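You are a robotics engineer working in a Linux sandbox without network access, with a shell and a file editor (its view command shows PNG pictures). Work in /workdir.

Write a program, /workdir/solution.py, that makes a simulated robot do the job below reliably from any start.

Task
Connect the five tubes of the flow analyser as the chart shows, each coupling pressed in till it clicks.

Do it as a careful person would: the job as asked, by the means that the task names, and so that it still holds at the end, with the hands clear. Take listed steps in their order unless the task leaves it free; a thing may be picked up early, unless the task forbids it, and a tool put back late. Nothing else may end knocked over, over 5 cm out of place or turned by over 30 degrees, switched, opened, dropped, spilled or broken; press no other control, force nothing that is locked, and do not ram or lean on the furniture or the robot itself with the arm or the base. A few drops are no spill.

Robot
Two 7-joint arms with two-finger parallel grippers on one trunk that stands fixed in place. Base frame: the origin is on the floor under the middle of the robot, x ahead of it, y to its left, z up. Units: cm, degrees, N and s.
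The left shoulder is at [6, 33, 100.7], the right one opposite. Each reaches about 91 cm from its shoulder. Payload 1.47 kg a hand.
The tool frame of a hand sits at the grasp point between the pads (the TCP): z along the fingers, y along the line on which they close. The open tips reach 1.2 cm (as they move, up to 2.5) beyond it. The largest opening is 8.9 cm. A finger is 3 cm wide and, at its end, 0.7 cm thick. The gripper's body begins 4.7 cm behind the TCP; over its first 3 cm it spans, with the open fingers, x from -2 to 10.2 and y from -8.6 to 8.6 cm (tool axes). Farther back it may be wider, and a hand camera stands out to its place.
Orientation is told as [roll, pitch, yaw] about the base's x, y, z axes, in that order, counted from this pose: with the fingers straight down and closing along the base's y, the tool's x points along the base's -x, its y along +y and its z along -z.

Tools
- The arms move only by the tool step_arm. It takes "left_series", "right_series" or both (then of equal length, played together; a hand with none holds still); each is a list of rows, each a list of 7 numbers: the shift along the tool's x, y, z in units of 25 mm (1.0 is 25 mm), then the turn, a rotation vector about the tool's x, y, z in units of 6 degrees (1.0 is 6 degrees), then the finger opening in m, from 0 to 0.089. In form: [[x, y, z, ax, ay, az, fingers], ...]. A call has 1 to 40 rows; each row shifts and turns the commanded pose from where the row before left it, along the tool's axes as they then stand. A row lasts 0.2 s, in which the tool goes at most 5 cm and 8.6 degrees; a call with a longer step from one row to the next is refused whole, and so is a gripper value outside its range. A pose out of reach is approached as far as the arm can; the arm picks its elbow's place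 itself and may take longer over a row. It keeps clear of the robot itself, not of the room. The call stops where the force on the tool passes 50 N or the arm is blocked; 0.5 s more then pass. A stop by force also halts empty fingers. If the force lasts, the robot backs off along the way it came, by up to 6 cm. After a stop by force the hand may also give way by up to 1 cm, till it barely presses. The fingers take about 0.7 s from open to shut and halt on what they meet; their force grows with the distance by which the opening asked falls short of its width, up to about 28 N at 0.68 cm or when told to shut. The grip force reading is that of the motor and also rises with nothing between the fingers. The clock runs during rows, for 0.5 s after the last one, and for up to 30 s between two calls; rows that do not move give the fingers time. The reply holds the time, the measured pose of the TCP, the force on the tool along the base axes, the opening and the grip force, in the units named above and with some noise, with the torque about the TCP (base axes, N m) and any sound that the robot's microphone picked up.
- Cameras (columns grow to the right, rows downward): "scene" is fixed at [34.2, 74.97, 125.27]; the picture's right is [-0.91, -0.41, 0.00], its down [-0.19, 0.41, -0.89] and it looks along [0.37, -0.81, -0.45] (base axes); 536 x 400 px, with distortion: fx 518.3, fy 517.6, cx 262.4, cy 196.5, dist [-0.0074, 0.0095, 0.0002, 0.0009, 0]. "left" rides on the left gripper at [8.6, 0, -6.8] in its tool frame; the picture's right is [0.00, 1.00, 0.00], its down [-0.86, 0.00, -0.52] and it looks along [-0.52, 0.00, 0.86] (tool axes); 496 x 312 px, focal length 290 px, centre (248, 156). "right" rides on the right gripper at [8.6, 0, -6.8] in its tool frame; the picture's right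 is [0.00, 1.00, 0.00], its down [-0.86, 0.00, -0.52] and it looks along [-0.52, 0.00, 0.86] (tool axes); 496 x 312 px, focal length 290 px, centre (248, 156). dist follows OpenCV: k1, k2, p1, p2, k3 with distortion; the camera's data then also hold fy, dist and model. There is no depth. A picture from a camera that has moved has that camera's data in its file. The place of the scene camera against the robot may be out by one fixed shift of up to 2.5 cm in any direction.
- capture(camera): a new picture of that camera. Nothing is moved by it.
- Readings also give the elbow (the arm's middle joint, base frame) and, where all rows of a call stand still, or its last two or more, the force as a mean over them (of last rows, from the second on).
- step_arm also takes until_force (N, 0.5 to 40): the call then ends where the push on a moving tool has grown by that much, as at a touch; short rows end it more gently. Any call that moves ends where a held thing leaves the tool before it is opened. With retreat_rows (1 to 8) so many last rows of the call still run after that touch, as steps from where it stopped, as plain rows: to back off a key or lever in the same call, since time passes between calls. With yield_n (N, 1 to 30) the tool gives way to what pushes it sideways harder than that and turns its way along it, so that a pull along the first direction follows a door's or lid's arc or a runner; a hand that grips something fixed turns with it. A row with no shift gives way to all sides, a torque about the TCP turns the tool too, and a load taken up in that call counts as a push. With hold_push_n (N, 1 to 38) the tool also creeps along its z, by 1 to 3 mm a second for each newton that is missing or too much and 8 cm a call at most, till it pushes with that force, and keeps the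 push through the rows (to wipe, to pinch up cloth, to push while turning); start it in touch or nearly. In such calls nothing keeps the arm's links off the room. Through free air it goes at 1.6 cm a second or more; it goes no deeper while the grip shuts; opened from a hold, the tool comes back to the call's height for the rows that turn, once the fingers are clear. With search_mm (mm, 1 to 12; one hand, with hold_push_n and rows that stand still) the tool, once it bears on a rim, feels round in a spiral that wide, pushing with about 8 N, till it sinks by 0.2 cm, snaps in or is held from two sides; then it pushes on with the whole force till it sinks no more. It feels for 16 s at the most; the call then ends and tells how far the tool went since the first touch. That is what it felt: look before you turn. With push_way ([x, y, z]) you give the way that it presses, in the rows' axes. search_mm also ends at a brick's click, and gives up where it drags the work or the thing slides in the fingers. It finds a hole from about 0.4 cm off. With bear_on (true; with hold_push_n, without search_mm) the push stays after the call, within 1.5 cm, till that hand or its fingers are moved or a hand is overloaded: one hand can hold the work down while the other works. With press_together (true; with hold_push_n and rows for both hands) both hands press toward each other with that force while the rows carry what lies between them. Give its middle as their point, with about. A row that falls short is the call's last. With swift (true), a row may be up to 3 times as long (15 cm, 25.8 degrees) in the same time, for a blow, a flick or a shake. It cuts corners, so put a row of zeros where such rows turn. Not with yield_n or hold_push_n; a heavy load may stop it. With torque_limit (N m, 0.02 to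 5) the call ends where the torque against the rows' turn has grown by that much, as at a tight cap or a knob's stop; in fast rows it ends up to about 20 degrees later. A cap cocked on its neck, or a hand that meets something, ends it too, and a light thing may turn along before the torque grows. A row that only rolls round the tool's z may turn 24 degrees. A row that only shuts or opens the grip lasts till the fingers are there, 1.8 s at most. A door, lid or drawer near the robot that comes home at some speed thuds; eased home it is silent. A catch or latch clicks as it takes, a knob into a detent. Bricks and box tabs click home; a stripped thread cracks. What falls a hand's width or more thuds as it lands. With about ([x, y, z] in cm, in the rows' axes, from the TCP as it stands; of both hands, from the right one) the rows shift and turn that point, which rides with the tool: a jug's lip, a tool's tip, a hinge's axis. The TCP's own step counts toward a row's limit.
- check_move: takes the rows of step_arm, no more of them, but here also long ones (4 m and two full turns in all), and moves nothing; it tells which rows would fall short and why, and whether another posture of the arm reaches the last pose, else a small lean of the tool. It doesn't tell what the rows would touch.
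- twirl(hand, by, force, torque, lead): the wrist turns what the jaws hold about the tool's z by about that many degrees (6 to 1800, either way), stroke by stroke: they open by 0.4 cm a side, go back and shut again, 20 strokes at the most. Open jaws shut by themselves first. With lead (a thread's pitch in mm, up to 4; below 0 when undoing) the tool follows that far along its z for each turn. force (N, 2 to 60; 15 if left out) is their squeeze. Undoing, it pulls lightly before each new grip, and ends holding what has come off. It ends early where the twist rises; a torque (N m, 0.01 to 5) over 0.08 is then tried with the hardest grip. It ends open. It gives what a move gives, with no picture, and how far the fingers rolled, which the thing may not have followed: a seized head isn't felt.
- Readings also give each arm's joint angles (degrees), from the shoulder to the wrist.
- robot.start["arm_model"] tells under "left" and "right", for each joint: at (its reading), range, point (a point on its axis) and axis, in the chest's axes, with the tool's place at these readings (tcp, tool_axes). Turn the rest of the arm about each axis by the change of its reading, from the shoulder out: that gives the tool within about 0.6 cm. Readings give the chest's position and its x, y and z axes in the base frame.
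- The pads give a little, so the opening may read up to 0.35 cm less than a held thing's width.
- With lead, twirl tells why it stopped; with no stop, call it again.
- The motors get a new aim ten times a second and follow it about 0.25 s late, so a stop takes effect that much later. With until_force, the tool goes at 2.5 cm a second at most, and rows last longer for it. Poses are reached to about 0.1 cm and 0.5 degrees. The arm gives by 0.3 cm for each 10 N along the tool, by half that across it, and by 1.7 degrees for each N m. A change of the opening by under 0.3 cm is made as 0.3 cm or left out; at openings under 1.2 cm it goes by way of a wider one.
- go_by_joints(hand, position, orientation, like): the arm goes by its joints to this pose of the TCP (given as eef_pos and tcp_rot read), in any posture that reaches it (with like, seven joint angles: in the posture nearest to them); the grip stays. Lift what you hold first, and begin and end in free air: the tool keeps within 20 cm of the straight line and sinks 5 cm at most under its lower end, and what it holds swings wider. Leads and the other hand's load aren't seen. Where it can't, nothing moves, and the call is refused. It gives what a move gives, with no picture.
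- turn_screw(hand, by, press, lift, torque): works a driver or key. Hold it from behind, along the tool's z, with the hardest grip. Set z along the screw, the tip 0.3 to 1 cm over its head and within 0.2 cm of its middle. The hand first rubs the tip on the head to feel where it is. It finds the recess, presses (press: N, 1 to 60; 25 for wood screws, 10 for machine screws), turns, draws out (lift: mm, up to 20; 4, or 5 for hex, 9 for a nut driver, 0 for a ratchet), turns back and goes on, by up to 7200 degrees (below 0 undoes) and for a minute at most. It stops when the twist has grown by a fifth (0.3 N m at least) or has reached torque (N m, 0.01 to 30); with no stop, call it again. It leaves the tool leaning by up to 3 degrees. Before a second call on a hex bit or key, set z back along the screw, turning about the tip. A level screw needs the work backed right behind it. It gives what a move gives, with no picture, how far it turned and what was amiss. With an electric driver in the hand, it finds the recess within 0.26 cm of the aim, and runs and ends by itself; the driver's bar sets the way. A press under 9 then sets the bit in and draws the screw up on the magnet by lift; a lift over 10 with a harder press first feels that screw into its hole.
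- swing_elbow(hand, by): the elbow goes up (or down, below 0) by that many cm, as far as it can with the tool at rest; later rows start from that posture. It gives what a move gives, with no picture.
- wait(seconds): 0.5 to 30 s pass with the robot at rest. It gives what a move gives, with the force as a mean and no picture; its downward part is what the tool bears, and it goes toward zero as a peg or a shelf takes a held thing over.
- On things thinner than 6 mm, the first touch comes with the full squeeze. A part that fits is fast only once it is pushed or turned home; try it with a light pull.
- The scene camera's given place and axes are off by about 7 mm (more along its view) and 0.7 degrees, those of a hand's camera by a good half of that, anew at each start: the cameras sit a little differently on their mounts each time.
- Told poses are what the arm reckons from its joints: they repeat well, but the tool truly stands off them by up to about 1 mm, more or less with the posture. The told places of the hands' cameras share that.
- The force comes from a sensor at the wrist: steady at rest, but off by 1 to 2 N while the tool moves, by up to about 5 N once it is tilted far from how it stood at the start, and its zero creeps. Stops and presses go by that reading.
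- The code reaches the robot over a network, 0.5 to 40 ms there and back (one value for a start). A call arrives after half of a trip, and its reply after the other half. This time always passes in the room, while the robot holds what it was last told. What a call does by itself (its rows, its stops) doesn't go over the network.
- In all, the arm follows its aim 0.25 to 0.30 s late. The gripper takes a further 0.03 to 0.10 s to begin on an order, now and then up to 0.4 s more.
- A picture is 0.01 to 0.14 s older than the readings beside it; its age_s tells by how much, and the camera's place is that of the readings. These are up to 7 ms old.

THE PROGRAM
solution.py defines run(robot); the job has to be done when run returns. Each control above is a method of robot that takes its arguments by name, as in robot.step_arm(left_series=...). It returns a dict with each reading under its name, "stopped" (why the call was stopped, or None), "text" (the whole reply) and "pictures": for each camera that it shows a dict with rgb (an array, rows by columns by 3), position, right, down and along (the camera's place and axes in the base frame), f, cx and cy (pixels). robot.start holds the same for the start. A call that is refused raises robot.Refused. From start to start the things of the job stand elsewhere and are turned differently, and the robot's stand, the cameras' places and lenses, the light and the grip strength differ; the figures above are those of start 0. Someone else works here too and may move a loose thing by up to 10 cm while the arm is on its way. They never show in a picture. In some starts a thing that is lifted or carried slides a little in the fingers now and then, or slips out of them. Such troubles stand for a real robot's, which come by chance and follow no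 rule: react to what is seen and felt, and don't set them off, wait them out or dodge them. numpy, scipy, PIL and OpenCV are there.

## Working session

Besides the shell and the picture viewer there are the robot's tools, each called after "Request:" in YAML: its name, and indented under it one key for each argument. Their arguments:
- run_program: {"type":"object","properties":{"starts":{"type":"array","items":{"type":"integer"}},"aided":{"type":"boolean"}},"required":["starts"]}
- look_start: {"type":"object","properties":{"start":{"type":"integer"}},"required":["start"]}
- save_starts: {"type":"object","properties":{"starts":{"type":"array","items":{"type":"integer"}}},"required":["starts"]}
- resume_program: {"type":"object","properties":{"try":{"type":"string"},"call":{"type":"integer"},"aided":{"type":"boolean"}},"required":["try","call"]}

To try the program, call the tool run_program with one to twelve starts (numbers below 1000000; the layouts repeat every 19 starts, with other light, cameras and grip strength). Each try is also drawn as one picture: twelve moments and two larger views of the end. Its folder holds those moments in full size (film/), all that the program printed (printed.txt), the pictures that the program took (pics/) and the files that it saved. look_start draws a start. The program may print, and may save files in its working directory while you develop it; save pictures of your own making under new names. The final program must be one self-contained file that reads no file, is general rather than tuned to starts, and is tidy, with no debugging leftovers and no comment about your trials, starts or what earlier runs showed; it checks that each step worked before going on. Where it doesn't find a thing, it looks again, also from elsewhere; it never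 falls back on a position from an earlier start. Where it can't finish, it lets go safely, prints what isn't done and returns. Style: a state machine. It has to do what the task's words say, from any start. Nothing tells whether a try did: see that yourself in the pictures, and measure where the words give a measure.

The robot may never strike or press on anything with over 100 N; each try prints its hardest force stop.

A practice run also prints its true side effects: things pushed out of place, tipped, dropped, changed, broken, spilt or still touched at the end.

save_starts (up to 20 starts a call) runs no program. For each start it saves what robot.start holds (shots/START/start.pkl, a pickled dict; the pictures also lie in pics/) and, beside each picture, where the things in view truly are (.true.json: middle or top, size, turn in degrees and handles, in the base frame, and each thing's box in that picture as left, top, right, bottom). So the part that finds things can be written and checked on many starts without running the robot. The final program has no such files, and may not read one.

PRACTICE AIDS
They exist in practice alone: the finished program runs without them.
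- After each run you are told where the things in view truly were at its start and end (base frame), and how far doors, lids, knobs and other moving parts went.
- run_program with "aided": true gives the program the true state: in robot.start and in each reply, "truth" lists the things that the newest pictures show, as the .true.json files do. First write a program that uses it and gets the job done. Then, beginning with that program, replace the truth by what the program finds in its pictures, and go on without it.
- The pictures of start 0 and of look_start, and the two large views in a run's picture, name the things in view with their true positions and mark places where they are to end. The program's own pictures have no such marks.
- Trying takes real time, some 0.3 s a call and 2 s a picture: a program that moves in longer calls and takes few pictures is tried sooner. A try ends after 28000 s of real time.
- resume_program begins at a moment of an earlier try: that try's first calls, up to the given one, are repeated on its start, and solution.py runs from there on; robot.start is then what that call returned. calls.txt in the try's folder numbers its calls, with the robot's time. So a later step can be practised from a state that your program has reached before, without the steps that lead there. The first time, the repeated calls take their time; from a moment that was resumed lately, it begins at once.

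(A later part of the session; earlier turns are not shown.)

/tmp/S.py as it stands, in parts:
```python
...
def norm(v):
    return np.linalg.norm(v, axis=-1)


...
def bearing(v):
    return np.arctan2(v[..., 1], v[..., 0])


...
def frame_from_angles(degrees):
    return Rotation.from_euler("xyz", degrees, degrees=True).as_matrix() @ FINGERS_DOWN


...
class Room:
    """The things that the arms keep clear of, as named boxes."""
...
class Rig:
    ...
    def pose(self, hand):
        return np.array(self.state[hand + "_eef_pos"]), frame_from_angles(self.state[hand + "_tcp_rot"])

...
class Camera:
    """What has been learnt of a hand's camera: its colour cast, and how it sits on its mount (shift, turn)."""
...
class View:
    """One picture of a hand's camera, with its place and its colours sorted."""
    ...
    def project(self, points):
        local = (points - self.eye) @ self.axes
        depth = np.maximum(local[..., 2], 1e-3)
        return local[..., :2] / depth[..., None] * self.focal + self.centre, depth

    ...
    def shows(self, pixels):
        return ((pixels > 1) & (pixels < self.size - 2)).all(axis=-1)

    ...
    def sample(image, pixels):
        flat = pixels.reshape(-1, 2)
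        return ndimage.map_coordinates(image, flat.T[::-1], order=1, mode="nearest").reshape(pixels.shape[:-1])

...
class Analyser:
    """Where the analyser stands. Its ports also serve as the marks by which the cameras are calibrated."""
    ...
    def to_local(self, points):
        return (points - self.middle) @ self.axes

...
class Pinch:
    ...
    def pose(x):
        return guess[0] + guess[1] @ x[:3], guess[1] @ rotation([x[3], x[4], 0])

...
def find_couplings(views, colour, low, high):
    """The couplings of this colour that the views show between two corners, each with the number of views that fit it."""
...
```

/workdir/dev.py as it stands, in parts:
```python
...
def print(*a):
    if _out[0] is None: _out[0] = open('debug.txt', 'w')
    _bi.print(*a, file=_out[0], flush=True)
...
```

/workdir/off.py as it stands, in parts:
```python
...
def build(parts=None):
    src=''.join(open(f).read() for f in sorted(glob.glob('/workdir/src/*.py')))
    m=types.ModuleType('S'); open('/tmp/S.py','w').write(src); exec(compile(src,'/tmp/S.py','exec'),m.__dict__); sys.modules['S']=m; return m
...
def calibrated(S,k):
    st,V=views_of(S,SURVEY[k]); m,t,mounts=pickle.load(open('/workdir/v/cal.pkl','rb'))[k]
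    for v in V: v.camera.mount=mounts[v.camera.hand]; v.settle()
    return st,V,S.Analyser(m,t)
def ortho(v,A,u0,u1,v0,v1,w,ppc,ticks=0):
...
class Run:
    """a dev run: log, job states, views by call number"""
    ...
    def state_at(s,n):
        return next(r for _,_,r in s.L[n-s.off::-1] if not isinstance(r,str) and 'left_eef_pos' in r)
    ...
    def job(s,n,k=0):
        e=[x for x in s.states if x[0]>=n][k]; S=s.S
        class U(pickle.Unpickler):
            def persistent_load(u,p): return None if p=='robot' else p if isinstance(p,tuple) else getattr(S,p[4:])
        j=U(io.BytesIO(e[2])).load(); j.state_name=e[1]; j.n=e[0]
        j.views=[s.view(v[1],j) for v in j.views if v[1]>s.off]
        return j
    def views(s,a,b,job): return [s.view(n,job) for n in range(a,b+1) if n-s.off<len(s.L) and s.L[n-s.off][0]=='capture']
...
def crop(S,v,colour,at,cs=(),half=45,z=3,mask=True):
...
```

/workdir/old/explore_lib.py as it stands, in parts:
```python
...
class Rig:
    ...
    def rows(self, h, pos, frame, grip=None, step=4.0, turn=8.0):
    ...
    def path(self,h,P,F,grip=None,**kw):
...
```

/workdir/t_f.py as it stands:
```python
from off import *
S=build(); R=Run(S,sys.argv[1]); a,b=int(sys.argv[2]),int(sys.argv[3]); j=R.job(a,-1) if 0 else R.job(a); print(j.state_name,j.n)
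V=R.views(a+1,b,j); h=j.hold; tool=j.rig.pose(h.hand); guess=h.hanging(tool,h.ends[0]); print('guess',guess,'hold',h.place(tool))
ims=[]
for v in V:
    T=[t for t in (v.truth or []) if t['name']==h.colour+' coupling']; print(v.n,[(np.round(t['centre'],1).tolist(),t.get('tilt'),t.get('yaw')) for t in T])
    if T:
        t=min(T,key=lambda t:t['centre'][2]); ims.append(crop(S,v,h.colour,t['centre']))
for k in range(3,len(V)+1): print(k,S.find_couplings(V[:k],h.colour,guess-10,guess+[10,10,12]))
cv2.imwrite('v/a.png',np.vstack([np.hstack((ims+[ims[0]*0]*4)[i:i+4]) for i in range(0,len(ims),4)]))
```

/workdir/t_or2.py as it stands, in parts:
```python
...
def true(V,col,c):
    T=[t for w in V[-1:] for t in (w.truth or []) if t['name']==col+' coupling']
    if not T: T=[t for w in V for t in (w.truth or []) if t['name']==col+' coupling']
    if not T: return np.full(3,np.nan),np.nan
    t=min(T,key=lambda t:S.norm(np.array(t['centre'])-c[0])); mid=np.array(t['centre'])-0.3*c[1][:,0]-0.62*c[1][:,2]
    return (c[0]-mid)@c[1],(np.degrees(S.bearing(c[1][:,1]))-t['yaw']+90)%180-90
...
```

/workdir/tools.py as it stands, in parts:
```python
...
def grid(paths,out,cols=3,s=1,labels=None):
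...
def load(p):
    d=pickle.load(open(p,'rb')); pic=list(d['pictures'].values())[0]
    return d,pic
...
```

View /workdir/v/a.png

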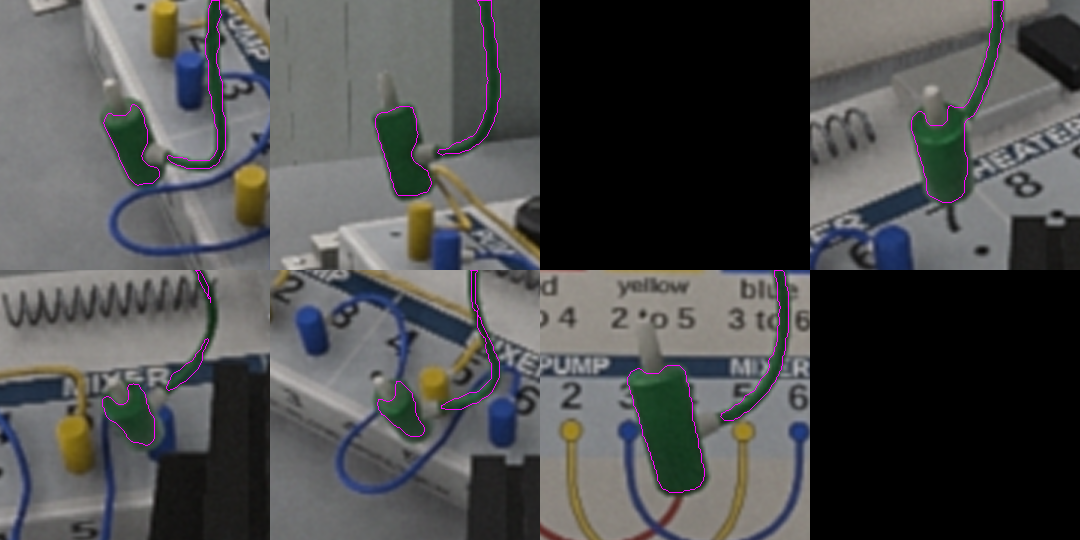

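```bash
cd /workdir && cat >> t_f.py <<'EOF'
_f=S.fit_body
def fb(v,c,g,s):
    r=_f(v,c,g,s)
    if s[0]==1: print('   fit',g[0],'->',r[0][0],r[0][1][:,2],r[1])
    return r
S.fit_body=fb
for k in (3,4,7): print(k); S.find_couplings(V[:k],h.colour,guess-10,guess+[10,10,12])
EOF
python3 t_f.py 019_start42 340 361 | tail -32
```

```text
inspect 340
guess [61.64 -9.93 91.52] hold [ 58.94  -9.4  119.23]
344 [([61.0, -5.9, 89.9], 165, -144.0), ([59.3, -9.9, 119.3], 111, -149.0)]
346 [([61.0, -5.8, 89.9], 165, -144.0), ([59.3, -10.0, 119.3], 111, -149.0)]
347 [([61.0, -5.8, 89.9], 165, -144.0), ([59.3, -10.0, 119.3], 111, -149.0)]
350 [([61.0, -5.8, 89.9], 165, -144.0), ([59.3, -9.9, 119.3], 111, -149.0)]
353 [([61.0, -5.8, 89.9], 165, -144.0), ([59.3, -10.0, 119.3], 111, -149.0)]
356 [([61.0, -5.8, 89.9], 165, -145.0), ([59.3, -10.0, 119.3], 111, -149.0)]
361 [([61.0, -5.9, 89.9], 165, -145.0), ([59.3, -9.9, 119.3], 111, -149.0)]
3 [((array([61.02, -5.7 , 89.19]), array([[ 0.61, -0.75,  0.26],
       [-0.79, -0.58,  0.17],
       [ 0.03, -0.31, -0.95]])), np.float64(1.2045987766307573), np.int64(2))]
4 []
5 []
6 []
7 []
3
   fit [61.01 -5.47 89.13] -> [61.02 -5.7  89.19] [ 0.26  0.17 -0.95] [0.78 0.75 0.  ]
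   fit [61.   -5.12 89.27] -> [60.98 -5.02 89.29] [ 0.23  0.69 -0.69] [0.8 0.6 0. ]
   fit [60.9  -5.87 89.3 ] -> [60.97 -5.82 89.32] [-0.01 -0.8  -0.6 ] [0.17 0.65 0.  ]
4
   fit [60.96 -5.62 89.27] -> [61.11 -5.69 89.23] [ 0.28 -0.11 -0.95] [0.5  0.57 0.   0.65]
   fit [60.72 -6.06 89.97] -> [60.64 -6.01 89.99] [ 0.23  0.87 -0.44] [0.53 0.7  0.   0.3 ]
   fit [60.98 -5.88 89.35] -> [61.08 -5.74 89.27] [ 0.27 -0.18 -0.95] [0.45 0.62 0.   0.68]
7
   fit [60.88 -5.72 89.47] -> [61.11 -5.68 89.26] [ 0.32 -0.13 -0.94] [0.5  0.55 0.   0.62 0.11 0.6  0.78]
   fit [61.24 -5.81 89.13] -> [61.09 -5.72 89.27] [ 0.32 -0.15 -0.94] [0.5  0.55 0.   0.7  0.14 0.56 0.78]
   fit [60.88 -5.72 89.47] -> [60.99 -5.95 89.35] [ 0.36  0.42 -0.83] [0.45 0.75 0.   0.28 0.   0.75 0.25]
```

```bash
cd /workdir && cat t_or2.py; cat pic.py calls.py; python3 calls.py 019_start0 338 356; python3 pic.py 019_start0 336 352 3 0.9
```

```text
from off import *
import time
S=build(); ims=[]; lab=[]
try: cache=pickle.load(open('v/orcache.pkl','rb'))
except Exception: cache={}
def true(V,col,c):
    T=[t for w in V[-1:] for t in (w.truth or []) if t['name']==col+' coupling']
    if not T: T=[t for w in V for t in (w.truth or []) if t['name']==col+' coupling']
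    if not T: return np.full(3,np.nan),np.nan
    t=min(T,key=lambda t:S.norm(np.array(t['centre'])-c[0])); mid=np.array(t['centre'])-0.3*c[1][:,0]-0.62*c[1][:,2]
    return (c[0]-mid)@c[1],(np.degrees(S.bearing(c[1][:,1]))-t['yaw']+90)%180-90
allm=[]
for name in sys.argv[1:]:
    R=Run(S,name)
    for i,(n,st,_) in enumerate(R.states[:-1]):
        if st not in('inspect','take'): continue
        j=R.job(n,[x[1] for x in R.states if x[0]>=n].index(st)); col=j.hold.colour
        V=[v for v in R.views(n+1,R.states[i+1][0],j) if not 1.3<v.opening<1.65]
        if len(V)<1+(st=='inspect'): continue
        if st=='take': V=j.views+V
        if (name,n,st) not in cache:
            if st=='take': c=S.fit_body(V,col,j.coupling,[0.7,0.7,0.7,0.2,0.2])[0]
            else:
                g=j.hold.hanging(j.rig.pose(j.hold.hand),j.hold.ends[0]) if j.coupling is None else j.coupling[0]
                F=S.find_couplings(V,col,g-10,g+[10,10,12]); c=min(F,key=lambda f:S.norm(f[0][0]-g)-3*f[-1])[0] if F else None
            cache[name,n,st]=c
        c=cache[name,n,st]
        if c is None: print(name[-2:],n,'none'); continue
        c,m=S.oriented(V,col,c); e,y=true(V,col,c); allm.append((m,abs(y)))
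        bad=not np.abs(e).max()<0.35 or abs(y)>20
        if bad or m<1.5:
            print(name[-2:],n,st,col,len(V),'margin %.1f'%m,'err',e,'yaw %+.0f'%y,'up %.2f'%c[1][2,1],'BAD'*int(bad))
            for v in (V*3)[:4] if len(V)<5 else V[-4:]: ims.append(crop(S,v,col,c[0],[c],half=36,z=3,mask=False)); lab.append('%s %d'%(name[-2:],v.n))
pickle.dump(cache,open('v/orcache.pkl','wb')); allm=np.array(allm); print(len(allm),'margin pct',np.percentile(allm[:,0],[10,50,90]),'yaw',np.nanpercentile(allm[:,1],[50,75,90]))
if ims: grid(ims[:40],'v/a.png',8,0.9,labels=lab)
# pic.py RUN a b [cols] [scale]: pictures of calls a..b, or a list a,b,c
from off import *
d=sorted(glob.glob('/workdir/runs/%s*'%sys.argv[1]))[0]; L=readlog(d)
if ',' in sys.argv[2]: ns=[int(x) for x in sys.argv[2].split(',') if x]; rest=sys.argv[3:]
else: ns=range(int(sys.argv[2]),int(sys.argv[3])+1); rest=sys.argv[4:]
ims=[];lab=[]
for n in ns:
    if n<len(L) and L[n][0]=='capture':
        h=L[n][1]['camera']; im=L[n][2]['pictures'][h]['rgb'][...,::-1]; ims.append((255*(im/255.)**0.75).astype(np.uint8)); lab.append('%d %s'%(n,h[0]))
grid(ims,'v/a.png',int(rest[0]) if rest else 3,float(rest[1]) if len(rest)>1 else 1,labels=lab); print(lab)
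from off import *
S=build(); R=Run(S,sys.argv[1]); j=R.job(int(sys.argv[2])); A=j.analyser
for n in range(int(sys.argv[2]),int(sys.argv[3])+1):
    nm,kw,rep=R.L[n]
    if isinstance(rep,str) or nm=='capture': print(n,nm,kw.get('camera','REF')); continue
    hs=[h for h in S.HANDS if h+'_series' in kw or kw.get('hand')==h]
    print(n,nm[:4],'t%.0f'%rep['t'],*['%s %s F%s w%.2f'%(h[0],A.to_local(np.array(rep[h+'_eef_pos'])).round(1),np.array(rep[h+'_contact_force']),rep[h+'_gripper_width']) for h in hs],kw.get('until_force',''),'STOP'*bool(rep['stopped']),rep.get('heard') or '')
338 capture right
339 step t704 r [-0.2  5.8  5.5] F[ 0.3 -0.4 -0.2] w1.48 5  
340 step t706 r [-0.3  5.8  4.8] F[-0.3 -0.6  0.3] w1.48 3 STOP 
341 step t713 r [-0.4  6.1  3.6] F[-2.4 -2.7  2.4] w1.48  STOP snap
342 step t714 r [-0.4  6.1  3.4] F[ 0.1 -0.5 -0.1] w2.28   
343 step t716 r [-1.7  5.6  7.1] F[ 1.3  0.4 -2.3] w2.24 7.0  
344 step t718 r [-2.2  5.4  8.5] F[ 1.1 -0.3 -1.3] w2.24 6 STOP 
345 step t719 l [-25.5  29.5  34.1] F[ 0.1  0.1 -0.1] w0.00   
346 go_b t722 l [-0.2 14.2 29.5] F[0.1 0.2 0.6] w0.00   
347 capture left
348 go_b t724 l [ 8.9 20.9 24.4] F[-0.1  0.2  0.6] w0.00   
349 capture left
350 go_b t727 l [ 3.9 33.6 24.1] F[0.3 0.  0.2] w0.00   
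351 capture left
352 go_b t729 l [-8.7 26.2 24.2] F[0.2 0.4 0.6] w0.00   
353 capture left
354 step t731 r [-2.2  5.5  8.5] F[ 0.8 -0.4 -0.2] w0.00   
355 go_b t732 r [ -1.2 -12.2  28.7] F[ 0.3 -1.8 -0.3] w0.00   pop, pop, thud
356 capture right
['338 r', '347 l', '349 l', '351 l']
```

View /workdir/v/a.png

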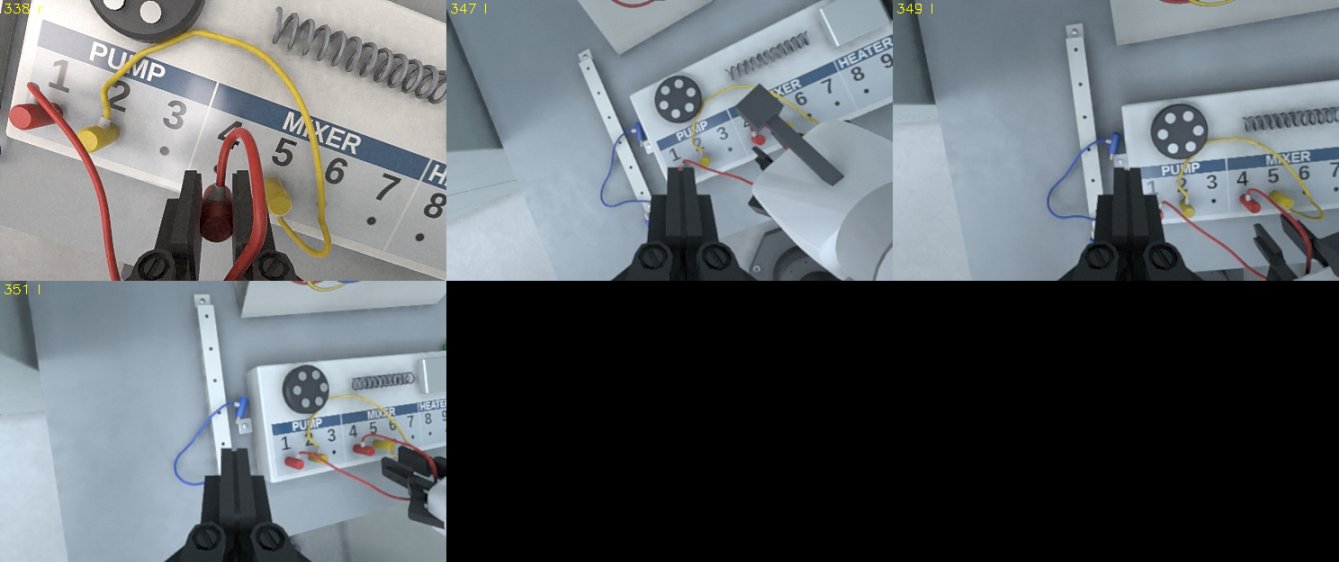

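```bash
cd /workdir && python3 pic.py 019_start0 286 330 4 0.7
```

```text
['288 r', '291 r', '292 l', '298 r', '300 r', '303 r', '311 l', '313 l', '314 r', '317 l', '322 l', '324 l', '327 l', '329 l']
```

View /workdir/v/a.png

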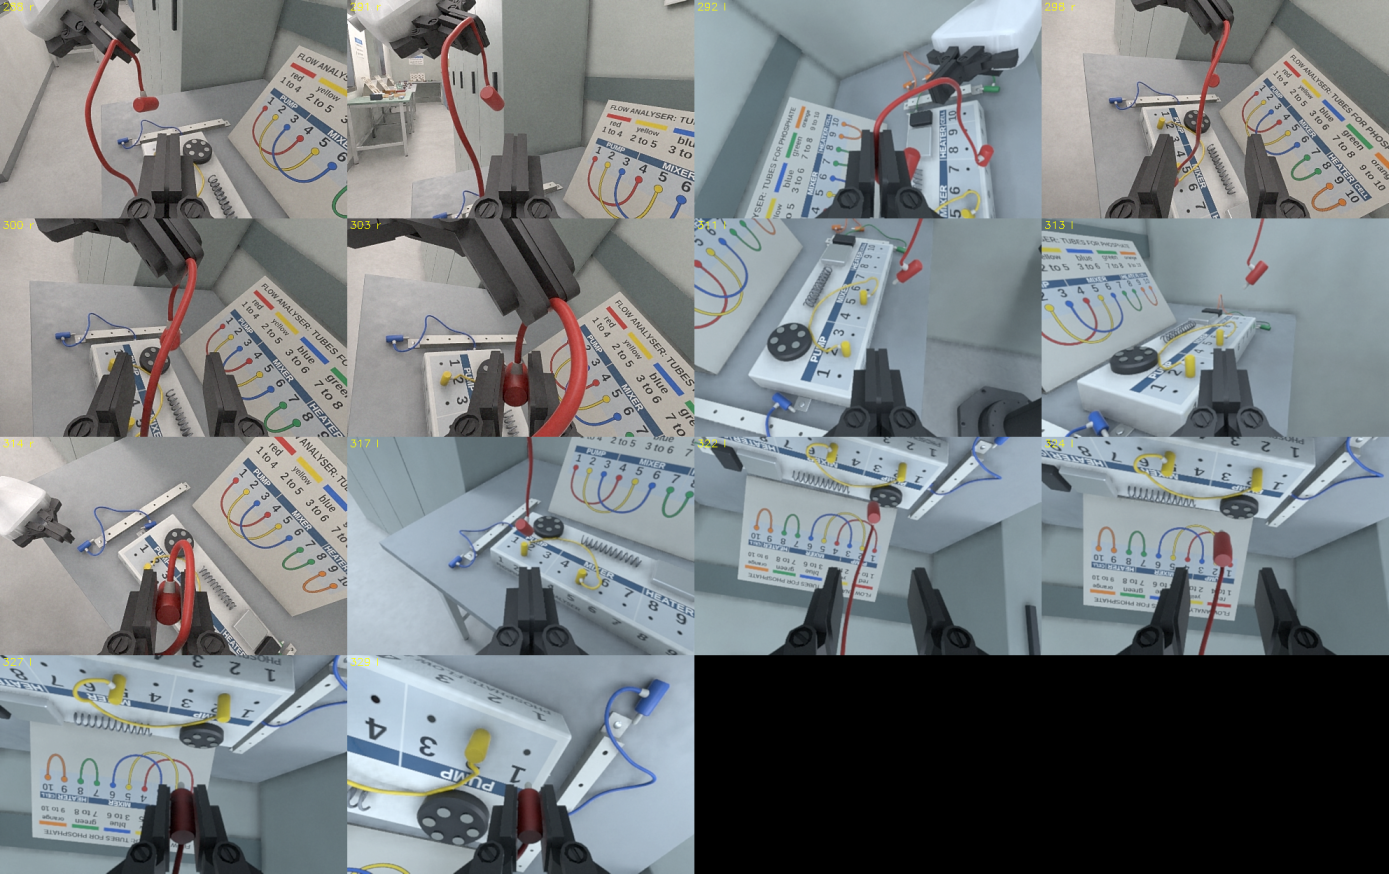

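```bash
cd /workdir && python3 calls.py 019_start39 290 298; python3 pic.py 019_start39 279 293 3 0.8
```

```text
290 capture right
291 step t607 r [-4.4  5.1 14.5] F[-0.2  0.4  0.9] w4.20 5  
292 step t609 r [-4.4  5.1 14.6] F[-0.3  0.3  1. ] w1.53   
293 capture right
294 step t620 l [-0.4 20.7 34.5] F[-2.5 -1.1  0.9] w0.33 r [-2.  10.7 33.8] F[1.  3.5 0.9] w1.47 9.0 STOP 
295 step t621 r [-2.  10.5 33.8] F[0.  0.7 1. ] w3.45   
296 step t624 r [-5.3  8.6 37.4] F[0.3 0.3 0.7] w3.45 6  
297 step t633 l [12.8 33.7 30.5] F[-0.3  1.  -0.7] w0.33 7.0  
298 step t648 l [-1.1 35.5 -0.7] F[0.5 0.5 1.6] w0.33 7.0  
['280 r', '282 r', '283 l', '288 r', '290 r', '293 r']
```

View /workdir/v/a.png

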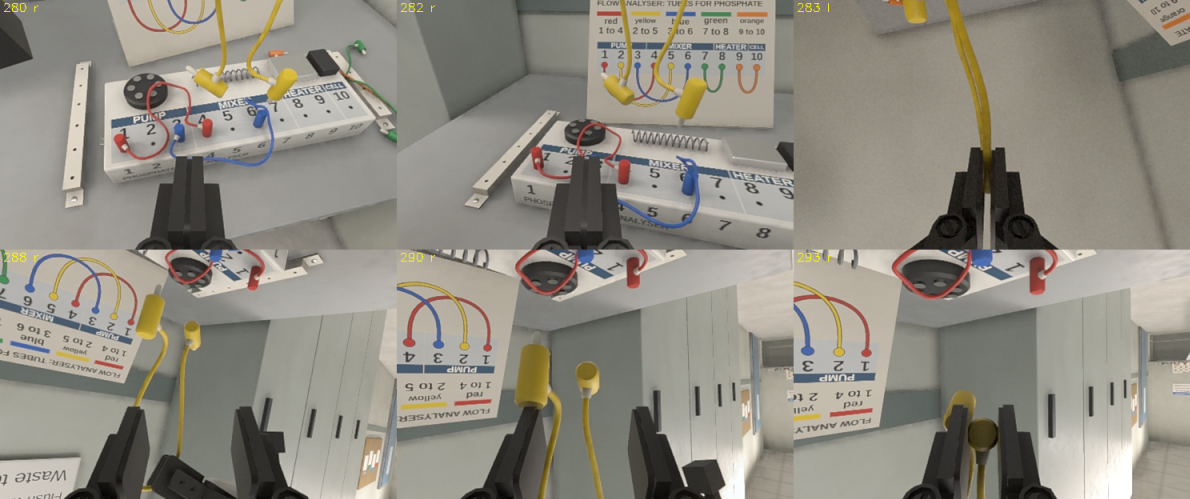

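```bash
cd /workdir && cat t_pinch.py; cat > t_gap.py <<'EOF'
from off import *
S=build(); ims=[];lab=[]
for a in sys.argv[1:]:
    k,side=int(a[:-1]),a[-1]; st,V,A=calibrated(S,k)
    v=V[4] if side=='l' else V[9]
    c=[w for w in V if w.camera.hand[0]==side]; 
    v=min(c,key=lambda w:S.norm(A.to_local(w.eye)-[14,20*(1 if side=='l' else -1),34]))
    ims.append(ortho(v,A,-14,28,10 if side=='l' else -42,42 if side=='l' else -10,-4.5,9,0)); lab.append(a)
grid(ims,'v/a.png',5,1,labels=lab)
EOF
python3 t_gap.py 2l 6r 7l 9l 9r 17r
```

```text
from off import *
import time
S=build(); ims=[]
class R0: pass
ks=[int(a) for a in sys.argv[1:]] or range(19)
for k in ks:
    st,V,A=calibrated(S,k); r=R0(); r.start=st; g=S.Rig(r); g.room=R=room_of(S,V,A); t=time.time(); P=Plan(A,S,ppc=7,h=1)
    W=[V[i] for i in (0,1,4,5,6,9,10,11)]
    T={c:S.Tube(W,c,R,A.middle[2]-4.9,A.middle[2]+9) for c in S.COLOURS}; o=[]
    for c,tb in T.items():
        P.dots(tb.points,BGR[c],1); P.dots(tb.body_points,BGR[c],4)
    for c,tb in T.items():
        if len(tb.points)<10: o.append(c+' none'); continue
        cl=np.vstack([np.insert(x.points,3,0.19,axis=1) for x in T.values() if x is not tb]+[np.insert(x.body_points,3,0.75,axis=1) for x in T.values() if x is not tb])
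        ps=S.pinches(tb,tb.bodies,cl,R); best=None
        for h in S.HANDS:
            for lo in range(0,min(len(ps),600),150):
                pp=ps[lo:lo+150]
                q,i=g.arms[h].postures(np.array([p.pos for p in pp]),np.array([p.frame for p in pp]))
                if not len(q): continue
                cen,rad=g.balls(h,q,1.7); gap=R.gaps(cen[:,:18],rad[:18]).min(1)
                tot=np.array([pp[j].cost for j in i])+4*g.arms[h].strain(q)+100*(gap<1.5)
                j=tot.argmin()
                if best is None or tot[j]<best[0]: best=(tot[j],h,pp[i[j]])
        under=[x[0] for x in S.COLOURS if x!=c and T[x].covers(tb)]
        if best is None: o.append(c+' unreachable %d'%len(ps)); continue
        p=best[2]; o.append('%s%d %s c%.1f e%.0f t%d %s%s'%(c[0],len(tb.bodies),best[1][0],best[0],p.from_end,np.degrees(np.arccos(-p.frame[2,2])),'F' if p.flat else '','<'+''.join(under) if under else ''))
        for sy in (-1,1): P.line([p.pos+p.frame@[x,sy*y,2.47] for x,y in ((-1.5,.85),(1.5,.85),(1.5,1.5),(-1.5,1.5),(-1.5,.85))],(255,255,255))
    print(k,' | '.join(o),round(time.time()-t,1)); ims.append(P.im)
grid(ims,'v/a.png',3,0.95,labels=ks)
```

View /workdir/v/a.png

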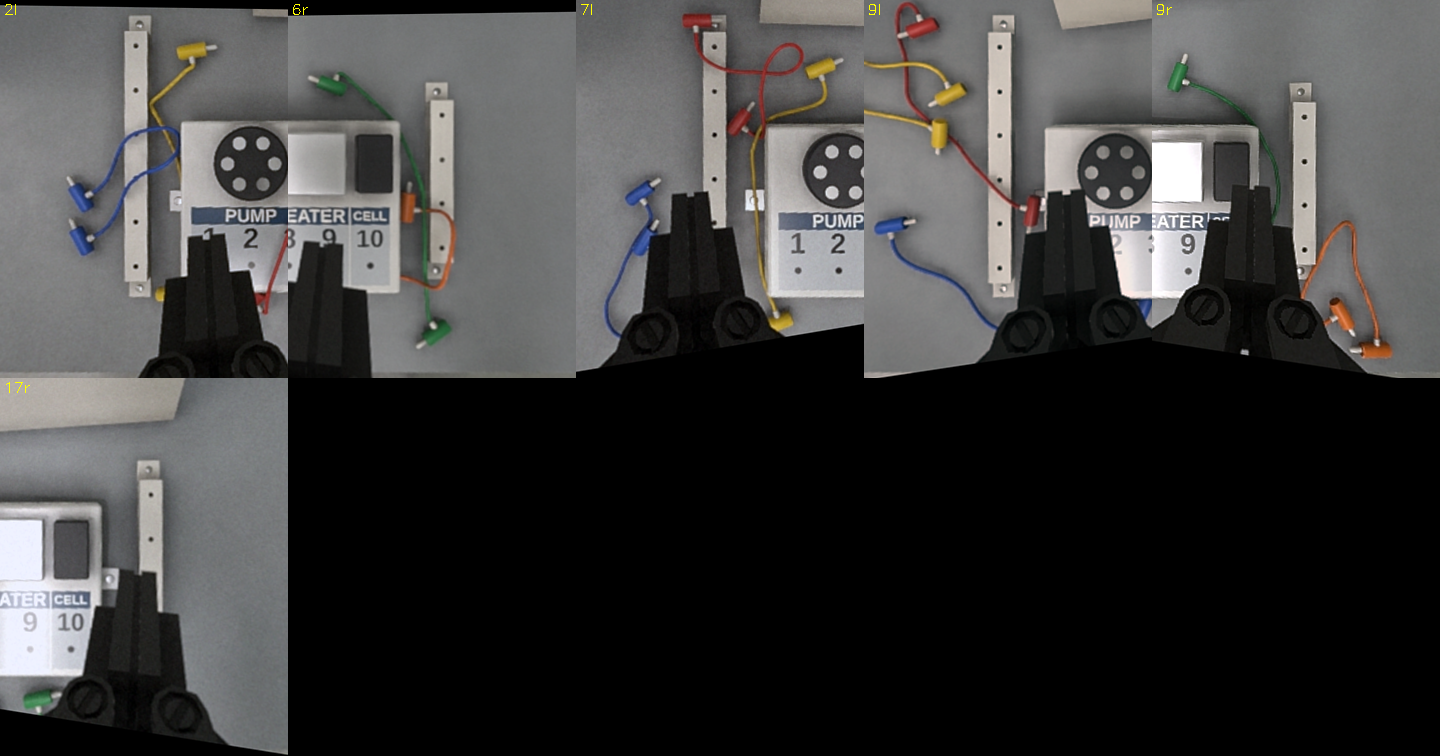

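```bash
cd /workdir
cat > mkcases.py <<'EOF'
"""collects inspect episodes (raw) into v/cases/*.pkl"""
from off import *
S=build(); os.makedirs('v/cases',exist_ok=True)
for name in sys.argv[1:]:
    R=Run(S,name)
    for i,(n,st,_) in enumerate(R.states[:-1]):
        if st!='inspect': continue
        j=R.job(n,[x[1] for x in R.states if x[0]>=n].index(st)); h=j.hold
        ns=[m for m in range(n+1,R.states[i+1][0]+1) if R.L[m][0]=='capture']
        if len(ns)<3: continue
        if R.states[i+2:] and R.states[i+2][1]=='take' and R.states[i+2][0]==R.states[i+1][0]: more=[m for m in range(R.states[i+2][0]+1,(R.states[i+3:] or [(len(R.L)-1,)])[0][0]+1) if R.L[m][0]=='capture'][:2]
        else: more=[]
        raw=[(m,R.L[m][1]['camera'],R.L[m][2]['pictures'][R.L[m][1]['camera']],{k:v for k,v in R.state_at(m).items() if k not in('pictures','truth','text')},R.L[m][2].get('truth')) for m in ns+more]
        tool=j.rig.pose(h.hand)
        pickle.dump(dict(raw=raw,count=len(ns),colour=h.colour,hand=h.hand,place=tool[0]+tool[1]@getattr(h,'point',np.zeros(3)),cams={k:(c.gains,c.mount) for k,c in j.rig.cameras.items()},
            A=(j.analyser.middle,j.analyser.turn),boxes=j.rig.room.boxes,seated=j.seated,prior=j.coupling),open('v/cases/%s_%03d.pkl'%(name.replace('start',''),n),'wb'))
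EOF
cat >> off.py <<'EOF'
def case(S,f):
    c=types.SimpleNamespace(**pickle.load(open(f,'rb'))); c.name=os.path.basename(f)[:-4]; cams={h:S.Camera(h) for h in S.HANDS}
    for h in cams: cams[h].gains,cams[h].mount=c.cams[h]
    c.all=[]
    for n,h,p,st,t in c.raw:
        v=S.View(p,cams[h],(np.array(st[h+'_eef_pos']),S.frame_from_angles(st[h+'_tcp_rot'])),st[h+'_gripper_width']); v.n=n; v.truth=t; c.all.append(v)
    c.views=c.all[:c.count]; c.A=S.Analyser(*c.A); c.room=S.Room(); c.room.boxes=c.boxes
    T=[t for v in c.views[::-1] for t in (v.truth or []) if t['name']==c.colour+' coupling']; c.true=[]
    for t in T:
        if all(S.norm(np.array(t['centre'])-u['centre'])>1 for u in c.true): c.true.append(t)
    return c
def sheet(ims,cols,out='v/a.png',s=1,labels=None): grid(ims,out,cols,s,labels=labels)
EOF
ls runs | tail -12; python3 mkcases.py 017_start0 017_start41 018_start0 018_start39 018_start42 019_start0 019_start39 019_start42 2>&1 | tail -3; ls v/cases | wc -l; du -sh v/cases
```

```text
016_start0
016_start39
016_start41
017_start0
017_start39
017_start41
018_start0
018_start39
018_start42
019_start0
019_start39
019_start42
122
257M	v/cases
```

```bash
cd /workdir && cat > t_find.py <<'EOF'
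from off import *
import time
S=build(); rows=[]; ims=[]; lab=[]; part=int(sys.argv[1]) if len(sys.argv)>1 else None
for i,f in enumerate(sorted(glob.glob('v/cases/*.pkl'))):
    if part is not None and i%2!=part: continue
    c=case(S,f); free=[t for t in c.true if S.norm(np.array(t['centre'])-c.place)>2.5 and t['centre'][2]>82]
    V=c.views[:3]; V=[v for v in V if v.camera.hand==c.hand]+[v for v in V if v.camera.hand!=c.hand]
    vis=[t for t in free if all(v.shows(p) and v.sample(v.fingers,p[None])[0]<.5 for v in V[1:] for p in [v.project(np.array(t['centre']))[0]])]
    t0=time.time(); F=S.find_couplings(V,c.colour,c.place-[13,13,33],c.place+[13,13,6]); dt=time.time()-t0
    F=[x for x in F if S.norm(x[0][0]-c.place)>2]
    for x in F:
        if all(S.norm(np.array(t['centre'])-x[0][0])>1.6 for t in c.true): print(c.name,'GHOST',x[0][0],x[1:])
    for t in vis:
        x=[x for x in F if S.norm(np.array(t['centre'])-x[0][0])<1.6]
        if not x: print(c.name,c.colour,'MISS'); rows.append((0,0,0,0,dt)); cs=[]
        else:
            (m,fr),sure,wit=x[0]; e=S.norm(m+0.3*fr[:,0]+0.62*fr[:,2]-t['centre']); y=abs((np.degrees(S.bearing(fr[:,1]))-t['yaw']+90)%180-90)
            rows.append((1,e,sure,wit,dt)); cs=[(m,fr)]
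            if e<0.5: continue
            print(c.name,c.colour,'BAD e%.2f yaw%.0f sure%.1f wit%d'%(e,y,sure,wit))
        for v in V: ims.append(crop(S,v,c.colour,t['centre'],cs,half=30,z=3,mask=not cs)); lab.append(c.name)
r=np.array(rows); ok=r[:,0]>0; print('n',len(r),'found',ok.sum(),'err',np.percentile(r[ok,1],[50,90]),'sure',np.percentile(r[ok,2],[10,50]),'wit3',(r[:,3]>2).mean(),'time',r[:,4].mean())
if ims: sheet(ims[:45],9,'v/a%s.png'%(part if part is not None else ''),0.85,lab)
EOF
export OMP_NUM_THREADS=1; (python3 t_find.py 0 > /tmp/f0.txt 2>&1 &  python3 t_find.py 1 > /tmp/f1.txt 2>&1; wait); cat /tmp/f0.txt /tmp/f1.txt
```

```text
017_41_111 red MISS
018_39_316 GHOST [ 62.28 -12.99  80.82] (np.float64(0.5192890407840348), np.int64(2))
018_42_210 yellow MISS
018_42_327 yellow MISS
018_42_327 yellow MISS
018_42_466 yellow MISS
018_42_466 yellow MISS
018_42_491 yellow MISS
018_42_491 yellow MISS
019_0_275 GHOST [63.36 17.9  94.09] (np.float64(0.1572800073081977), np.int64(2))
019_39_046 red MISS
019_39_159 blue BAD e1.24 yaw3 sure0.8 wit2
019_39_333 yellow MISS
019_42_044 blue MISS
019_42_069 blue MISS
019_42_103 blue MISS
019_42_171 yellow MISS
019_42_228 yellow MISS
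019_42_228 yellow MISS
n 75 found 59 err [0.19 0.31] sure [0.36 2.35] wit3 0.4266666666666667 time 0.823168846766154
017_0_313 GHOST [69.44 20.11 77.31] (np.float64(0.5369944476241575), np.int64(2))
017_41_100 red MISS
018_0_644 orange MISS
018_0_644 orange MISS
018_39_048 green MISS
018_39_510 yellow MISS
018_42_084 GHOST [67.3  -9.36 80.57] (np.float64(1.4454835325041233), np.int64(2))
018_42_163 yellow BAD e0.73 yaw9 sure0.1 wit2
018_42_339 yellow MISS
018_42_485 yellow MISS
019_0_375 blue MISS
019_39_060 red MISS
019_39_086 red MISS
019_42_057 blue MISS
019_42_340 green MISS
n 64 found 52 err [0.17 0.3 ] sure [0.65 2.18] wit3 0.4375 time 0.8159356415271759
```

View /workdir/v/a0.png

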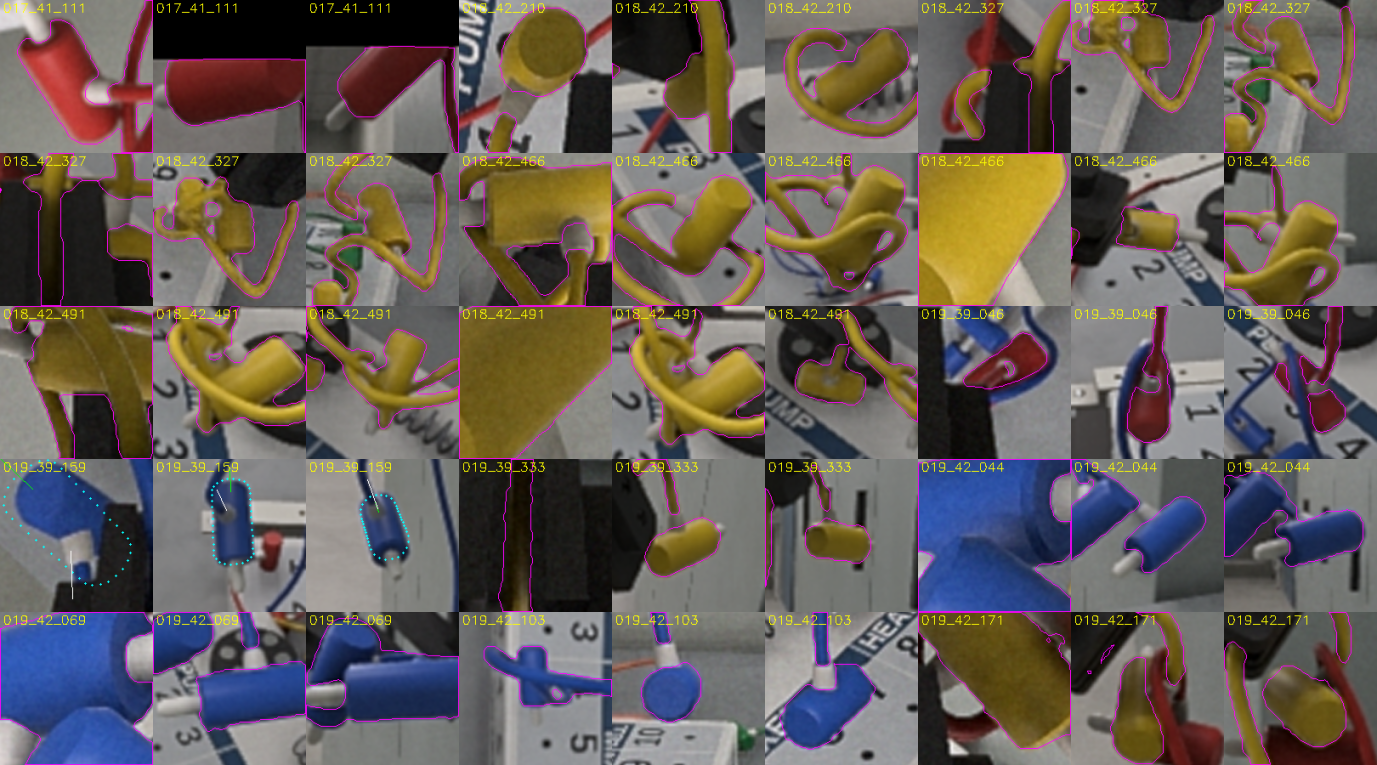

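View /workdir/v/a1.png

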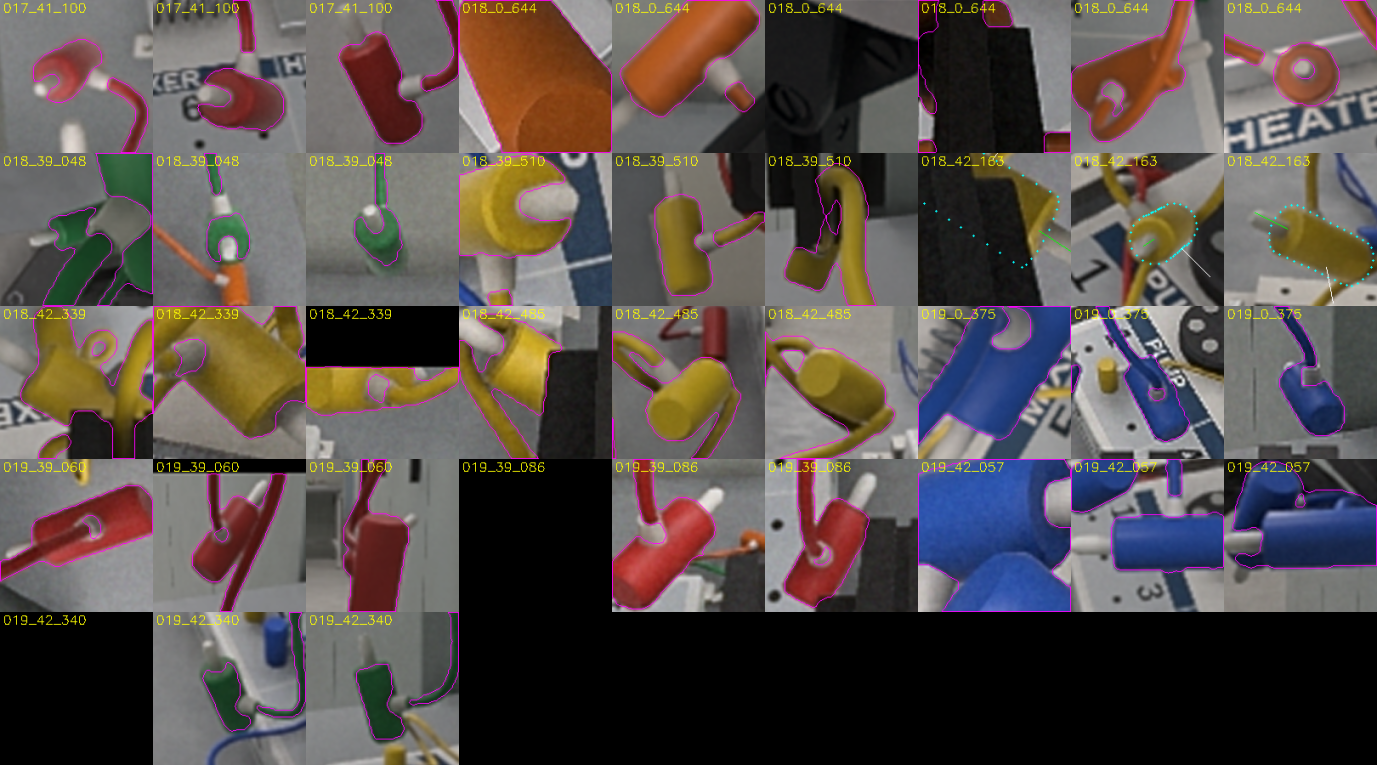

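```bash
cd /workdir && cat > t_f.py <<'EOF'
from off import *
S=build()
_f=S.fit_body
def fb(v,c,g,s):
    r=_f(v,c,g,s)
    if s[0]==1: print('   fit',g[0],'->',r[0][0],r[0][1][:,2],r[1])
    return r
S.fit_body=fb
for n in sys.argv[1:]:
    c=case(S,'v/cases/%s.pkl'%n); V=c.views[:3]; V=[v for v in V if v.camera.hand==c.hand]+[v for v in V if v.camera.hand!=c.hand]
    print(n,[[(np.round(t['centre'],1).tolist(),t['tilt'],t['yaw']) for t in v.truth if t['name']==c.colour+' coupling' and t['centre'][2]>82] for v in V])
    S.find_couplings(V,c.colour,c.place-[13,13,33],c.place+[13,13,6])
EOF
python3 t_f.py 019_39_333 019_39_086 019_42_103 017_41_100 019_39_060 | cut -c1-330
```

```text
019_39_333 [[([58.7, 6.5, 99.6], 101, 17.0), ([63.5, 12.9, 106.0], 83, 138.0)], [([58.7, 6.5, 99.6], 101, 17.0), ([63.5, 12.9, 106.0], 83, 138.0)], [([58.7, 6.5, 99.6], 101, 17.0), ([63.5, 12.9, 106.0], 83, 138.0)]]
   fit [59.08  5.9  99.66] -> [59.05  5.84 99.8 ] [ 0.   -1.   -0.07] [0.88 0.9  1.  ]
   fit [59.15  7.34 99.09] -> [59.16  7.26 99.15] [ 0.15  0.5  -0.85] [0.35 0.62 0.72]
   fit [58.27  7.28 98.74] -> [58.26  6.7  99.47] [0.97 0.21 0.14] [0.4  0.78 0.61]
   fit [59.25  6.63 98.82] -> [59.05  5.85 99.77] [0.   1.   0.07] [0.9 0.9 1. ]
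   fit [59.41 13.8  96.79] -> [59.45 13.88 96.94] [ 0.25  0.54 -0.8 ] [0.57 0.38 0.39]
   fit [59.59 14.2  95.89] -> [59.51 14.2  96.11] [ 0.36  0.7  -0.62] [0.72 0.38 0.3 ]
   fit [59.29 13.81 95.9 ] -> [59.33 13.95 96.04] [ 0.49  0.85 -0.19] [0.62 0.38 0.41]
019_39_086 [[([58.1, 3.3, 92.6], 106, -31.0), ([53.8, 3.9, 122.0], 120, -45.0)], [([58.3, 3.3, 92.7], 106, -32.0), ([53.9, 3.9, 122.0], 120, -45.0)], [([58.1, 3.3, 92.6], 106, -31.0), ([53.8, 3.9, 122.0], 120, -45.0)]]
   fit [58.59  3.9  92.4 ] -> [58.76  3.66 92.33] [ 0.46  0.87 -0.18] [0.   0.92 0.28]
   fit [58.7   3.68 92.2 ] -> [58.79  3.54 92.29] [ 0.71  0.31 -0.64] [0.   0.72 0.29]
   fit [58.35  2.5  92.24] -> [58.33  2.59 92.41] [-0.   -0.94 -0.34] [0.   0.87 0.22]
019_42_103 [[([60.2, -4.6, 118.7], 35, 176.0), ([63.2, 0.5, 90.6], 72, 13.0)], [([60.2, -4.6, 118.7], 35, 176.0), ([63.6, -0.3, 90.7], 74, 9.0)], [([60.2, -4.6, 118.7], 35, 176.0), ([63.2, 0.5, 90.6], 72, 13.0)]]
   fit [63.3   1.25 90.45] -> [63.16  1.21 90.65] [ 0.26 -0.89 -0.38] [0.88 0.42 0.7 ]
   fit [63.3   1.25 90.45] -> [63.26  1.15 90.59] [-0.25  0.93  0.27] [0.85 0.4  0.65]
   fit [63.3   1.25 90.45] -> [63.41  1.05 90.7 ] [-0.23  0.97 -0.07] [0.75 0.28 0.53]
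   fit [63.92  0.44 89.29] -> [63.92  0.38 89.52] [ 0.28  0.05 -0.96] [0.4  0.33 0.3 ]
   fit [64.07 -0.13 89.14] -> [63.98  0.37 89.56] [ 0.24  0.51 -0.83] [0.33 0.3  0.38]
   fit [63.88  0.95 89.13] -> [63.29  1.17 90.35] [ 0.16 -0.87 -0.47] [0.82 0.33 0.62]
017_41_100 [[([51.8, -6.0, 101.4], 144, -108.0), ([51.6, -2.1, 109.4], 68, 143.0)], [([51.2, -6.0, 101.7], 145, -111.0), ([51.4, -2.0, 109.4], 69, 140.0)], [([51.8, -6.0, 101.4], 144, -108.0), ([51.6, -2.1, 109.4], 68, 143.0)]]
   fit [ 51.39  -2.56 109.38] -> [ 51.4   -2.55 109.37] [-0.08  0.94 -0.33] [0.78 0.82 0.47]
   fit [ 51.39  -2.56 109.38] -> [ 51.43  -2.57 109.28] [-0.01  0.87 -0.48] [0.57 0.57 0.49]
   fit [ 51.39  -2.56 109.38] -> [ 51.39  -2.53 109.38] [ 0.09 -0.94  0.32] [0.78 0.82 0.5 ]
   fit [ 51.74  -6.1  100.55] -> [ 51.76  -6.   100.62] [ 0.31 -0.52 -0.8 ] [0.85 0.59 0.65]
   fit [ 51.61  -6.32 100.56] -> [ 51.72  -6.07 100.56] [ 0.54 -0.08 -0.83] [0.38 0.7  0.38]
   fit [ 51.83  -6.31 101.14] -> [ 51.9   -6.15 100.87] [ 0.28 -0.18 -0.94] [0.15 0.3  0.93]
   fit [ 52.31  -8.81 104.37] -> [ 52.34  -8.88 104.3 ] [ 0.21  0.31 -0.93] [0.28 0.   0.42]
   fit [ 52.07  -8.54 104.51] -> [ 52.03  -7.95 104.22] [-0.1   0.67 -0.73] [0.17 0.1  0.69]
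   fit [ 52.54  -8.15 104.3 ] -> [ 52.63  -7.54 104.03] [ 0.38  0.74 -0.55] [0.28 0.2  0.55]
019_39_060 [[([64.8, 17.7, 95.1], 119, 132.0), ([63.0, 6.9, 94.8], 10, -163.0)], [([65.0, 18.0, 95.2], 121, 132.0), ([63.0, 6.9, 94.8], 10, -164.0)], [([64.8, 17.7, 95.1], 119, 132.0), ([63.0, 6.9, 94.8], 10, -163.0)]]
   fit [63.13  6.49 95.33] -> [63.18  6.51 95.23] [-0.07  0.16 -0.98] [0.89 1.   0.72]
   fit [64.62 17.6  94.61] -> [64.58 17.48 94.78] [-0.75 -0.58 -0.33] [0.95 0.3  0.38]
   fit [64.62 17.6  94.61] -> [64.64 17.59 94.63] [-0.36 -0.01 -0.93] [0.95 0.38 0.25]
   fit [64.62 17.6  94.61] -> [64.54 17.39 94.91] [0.75 0.62 0.21] [0.95 0.68 0.42]
   fit [65.38 18.61 94.24] -> [65.46 18.38 94.68] [ 0.27  0.57 -0.78] [0.68 0.53 0.2 ]
   fit [64.78 18.35 93.76] -> [64.46 17.67 93.88] [ 0.53  0.67 -0.52] [0.75 0.65 0.23]
   fit [65.48 19.08 93.84] -> [65.26 18.36 94.  ] [-0.27  0.12 -0.96] [0.65 0.5  0.23]
```

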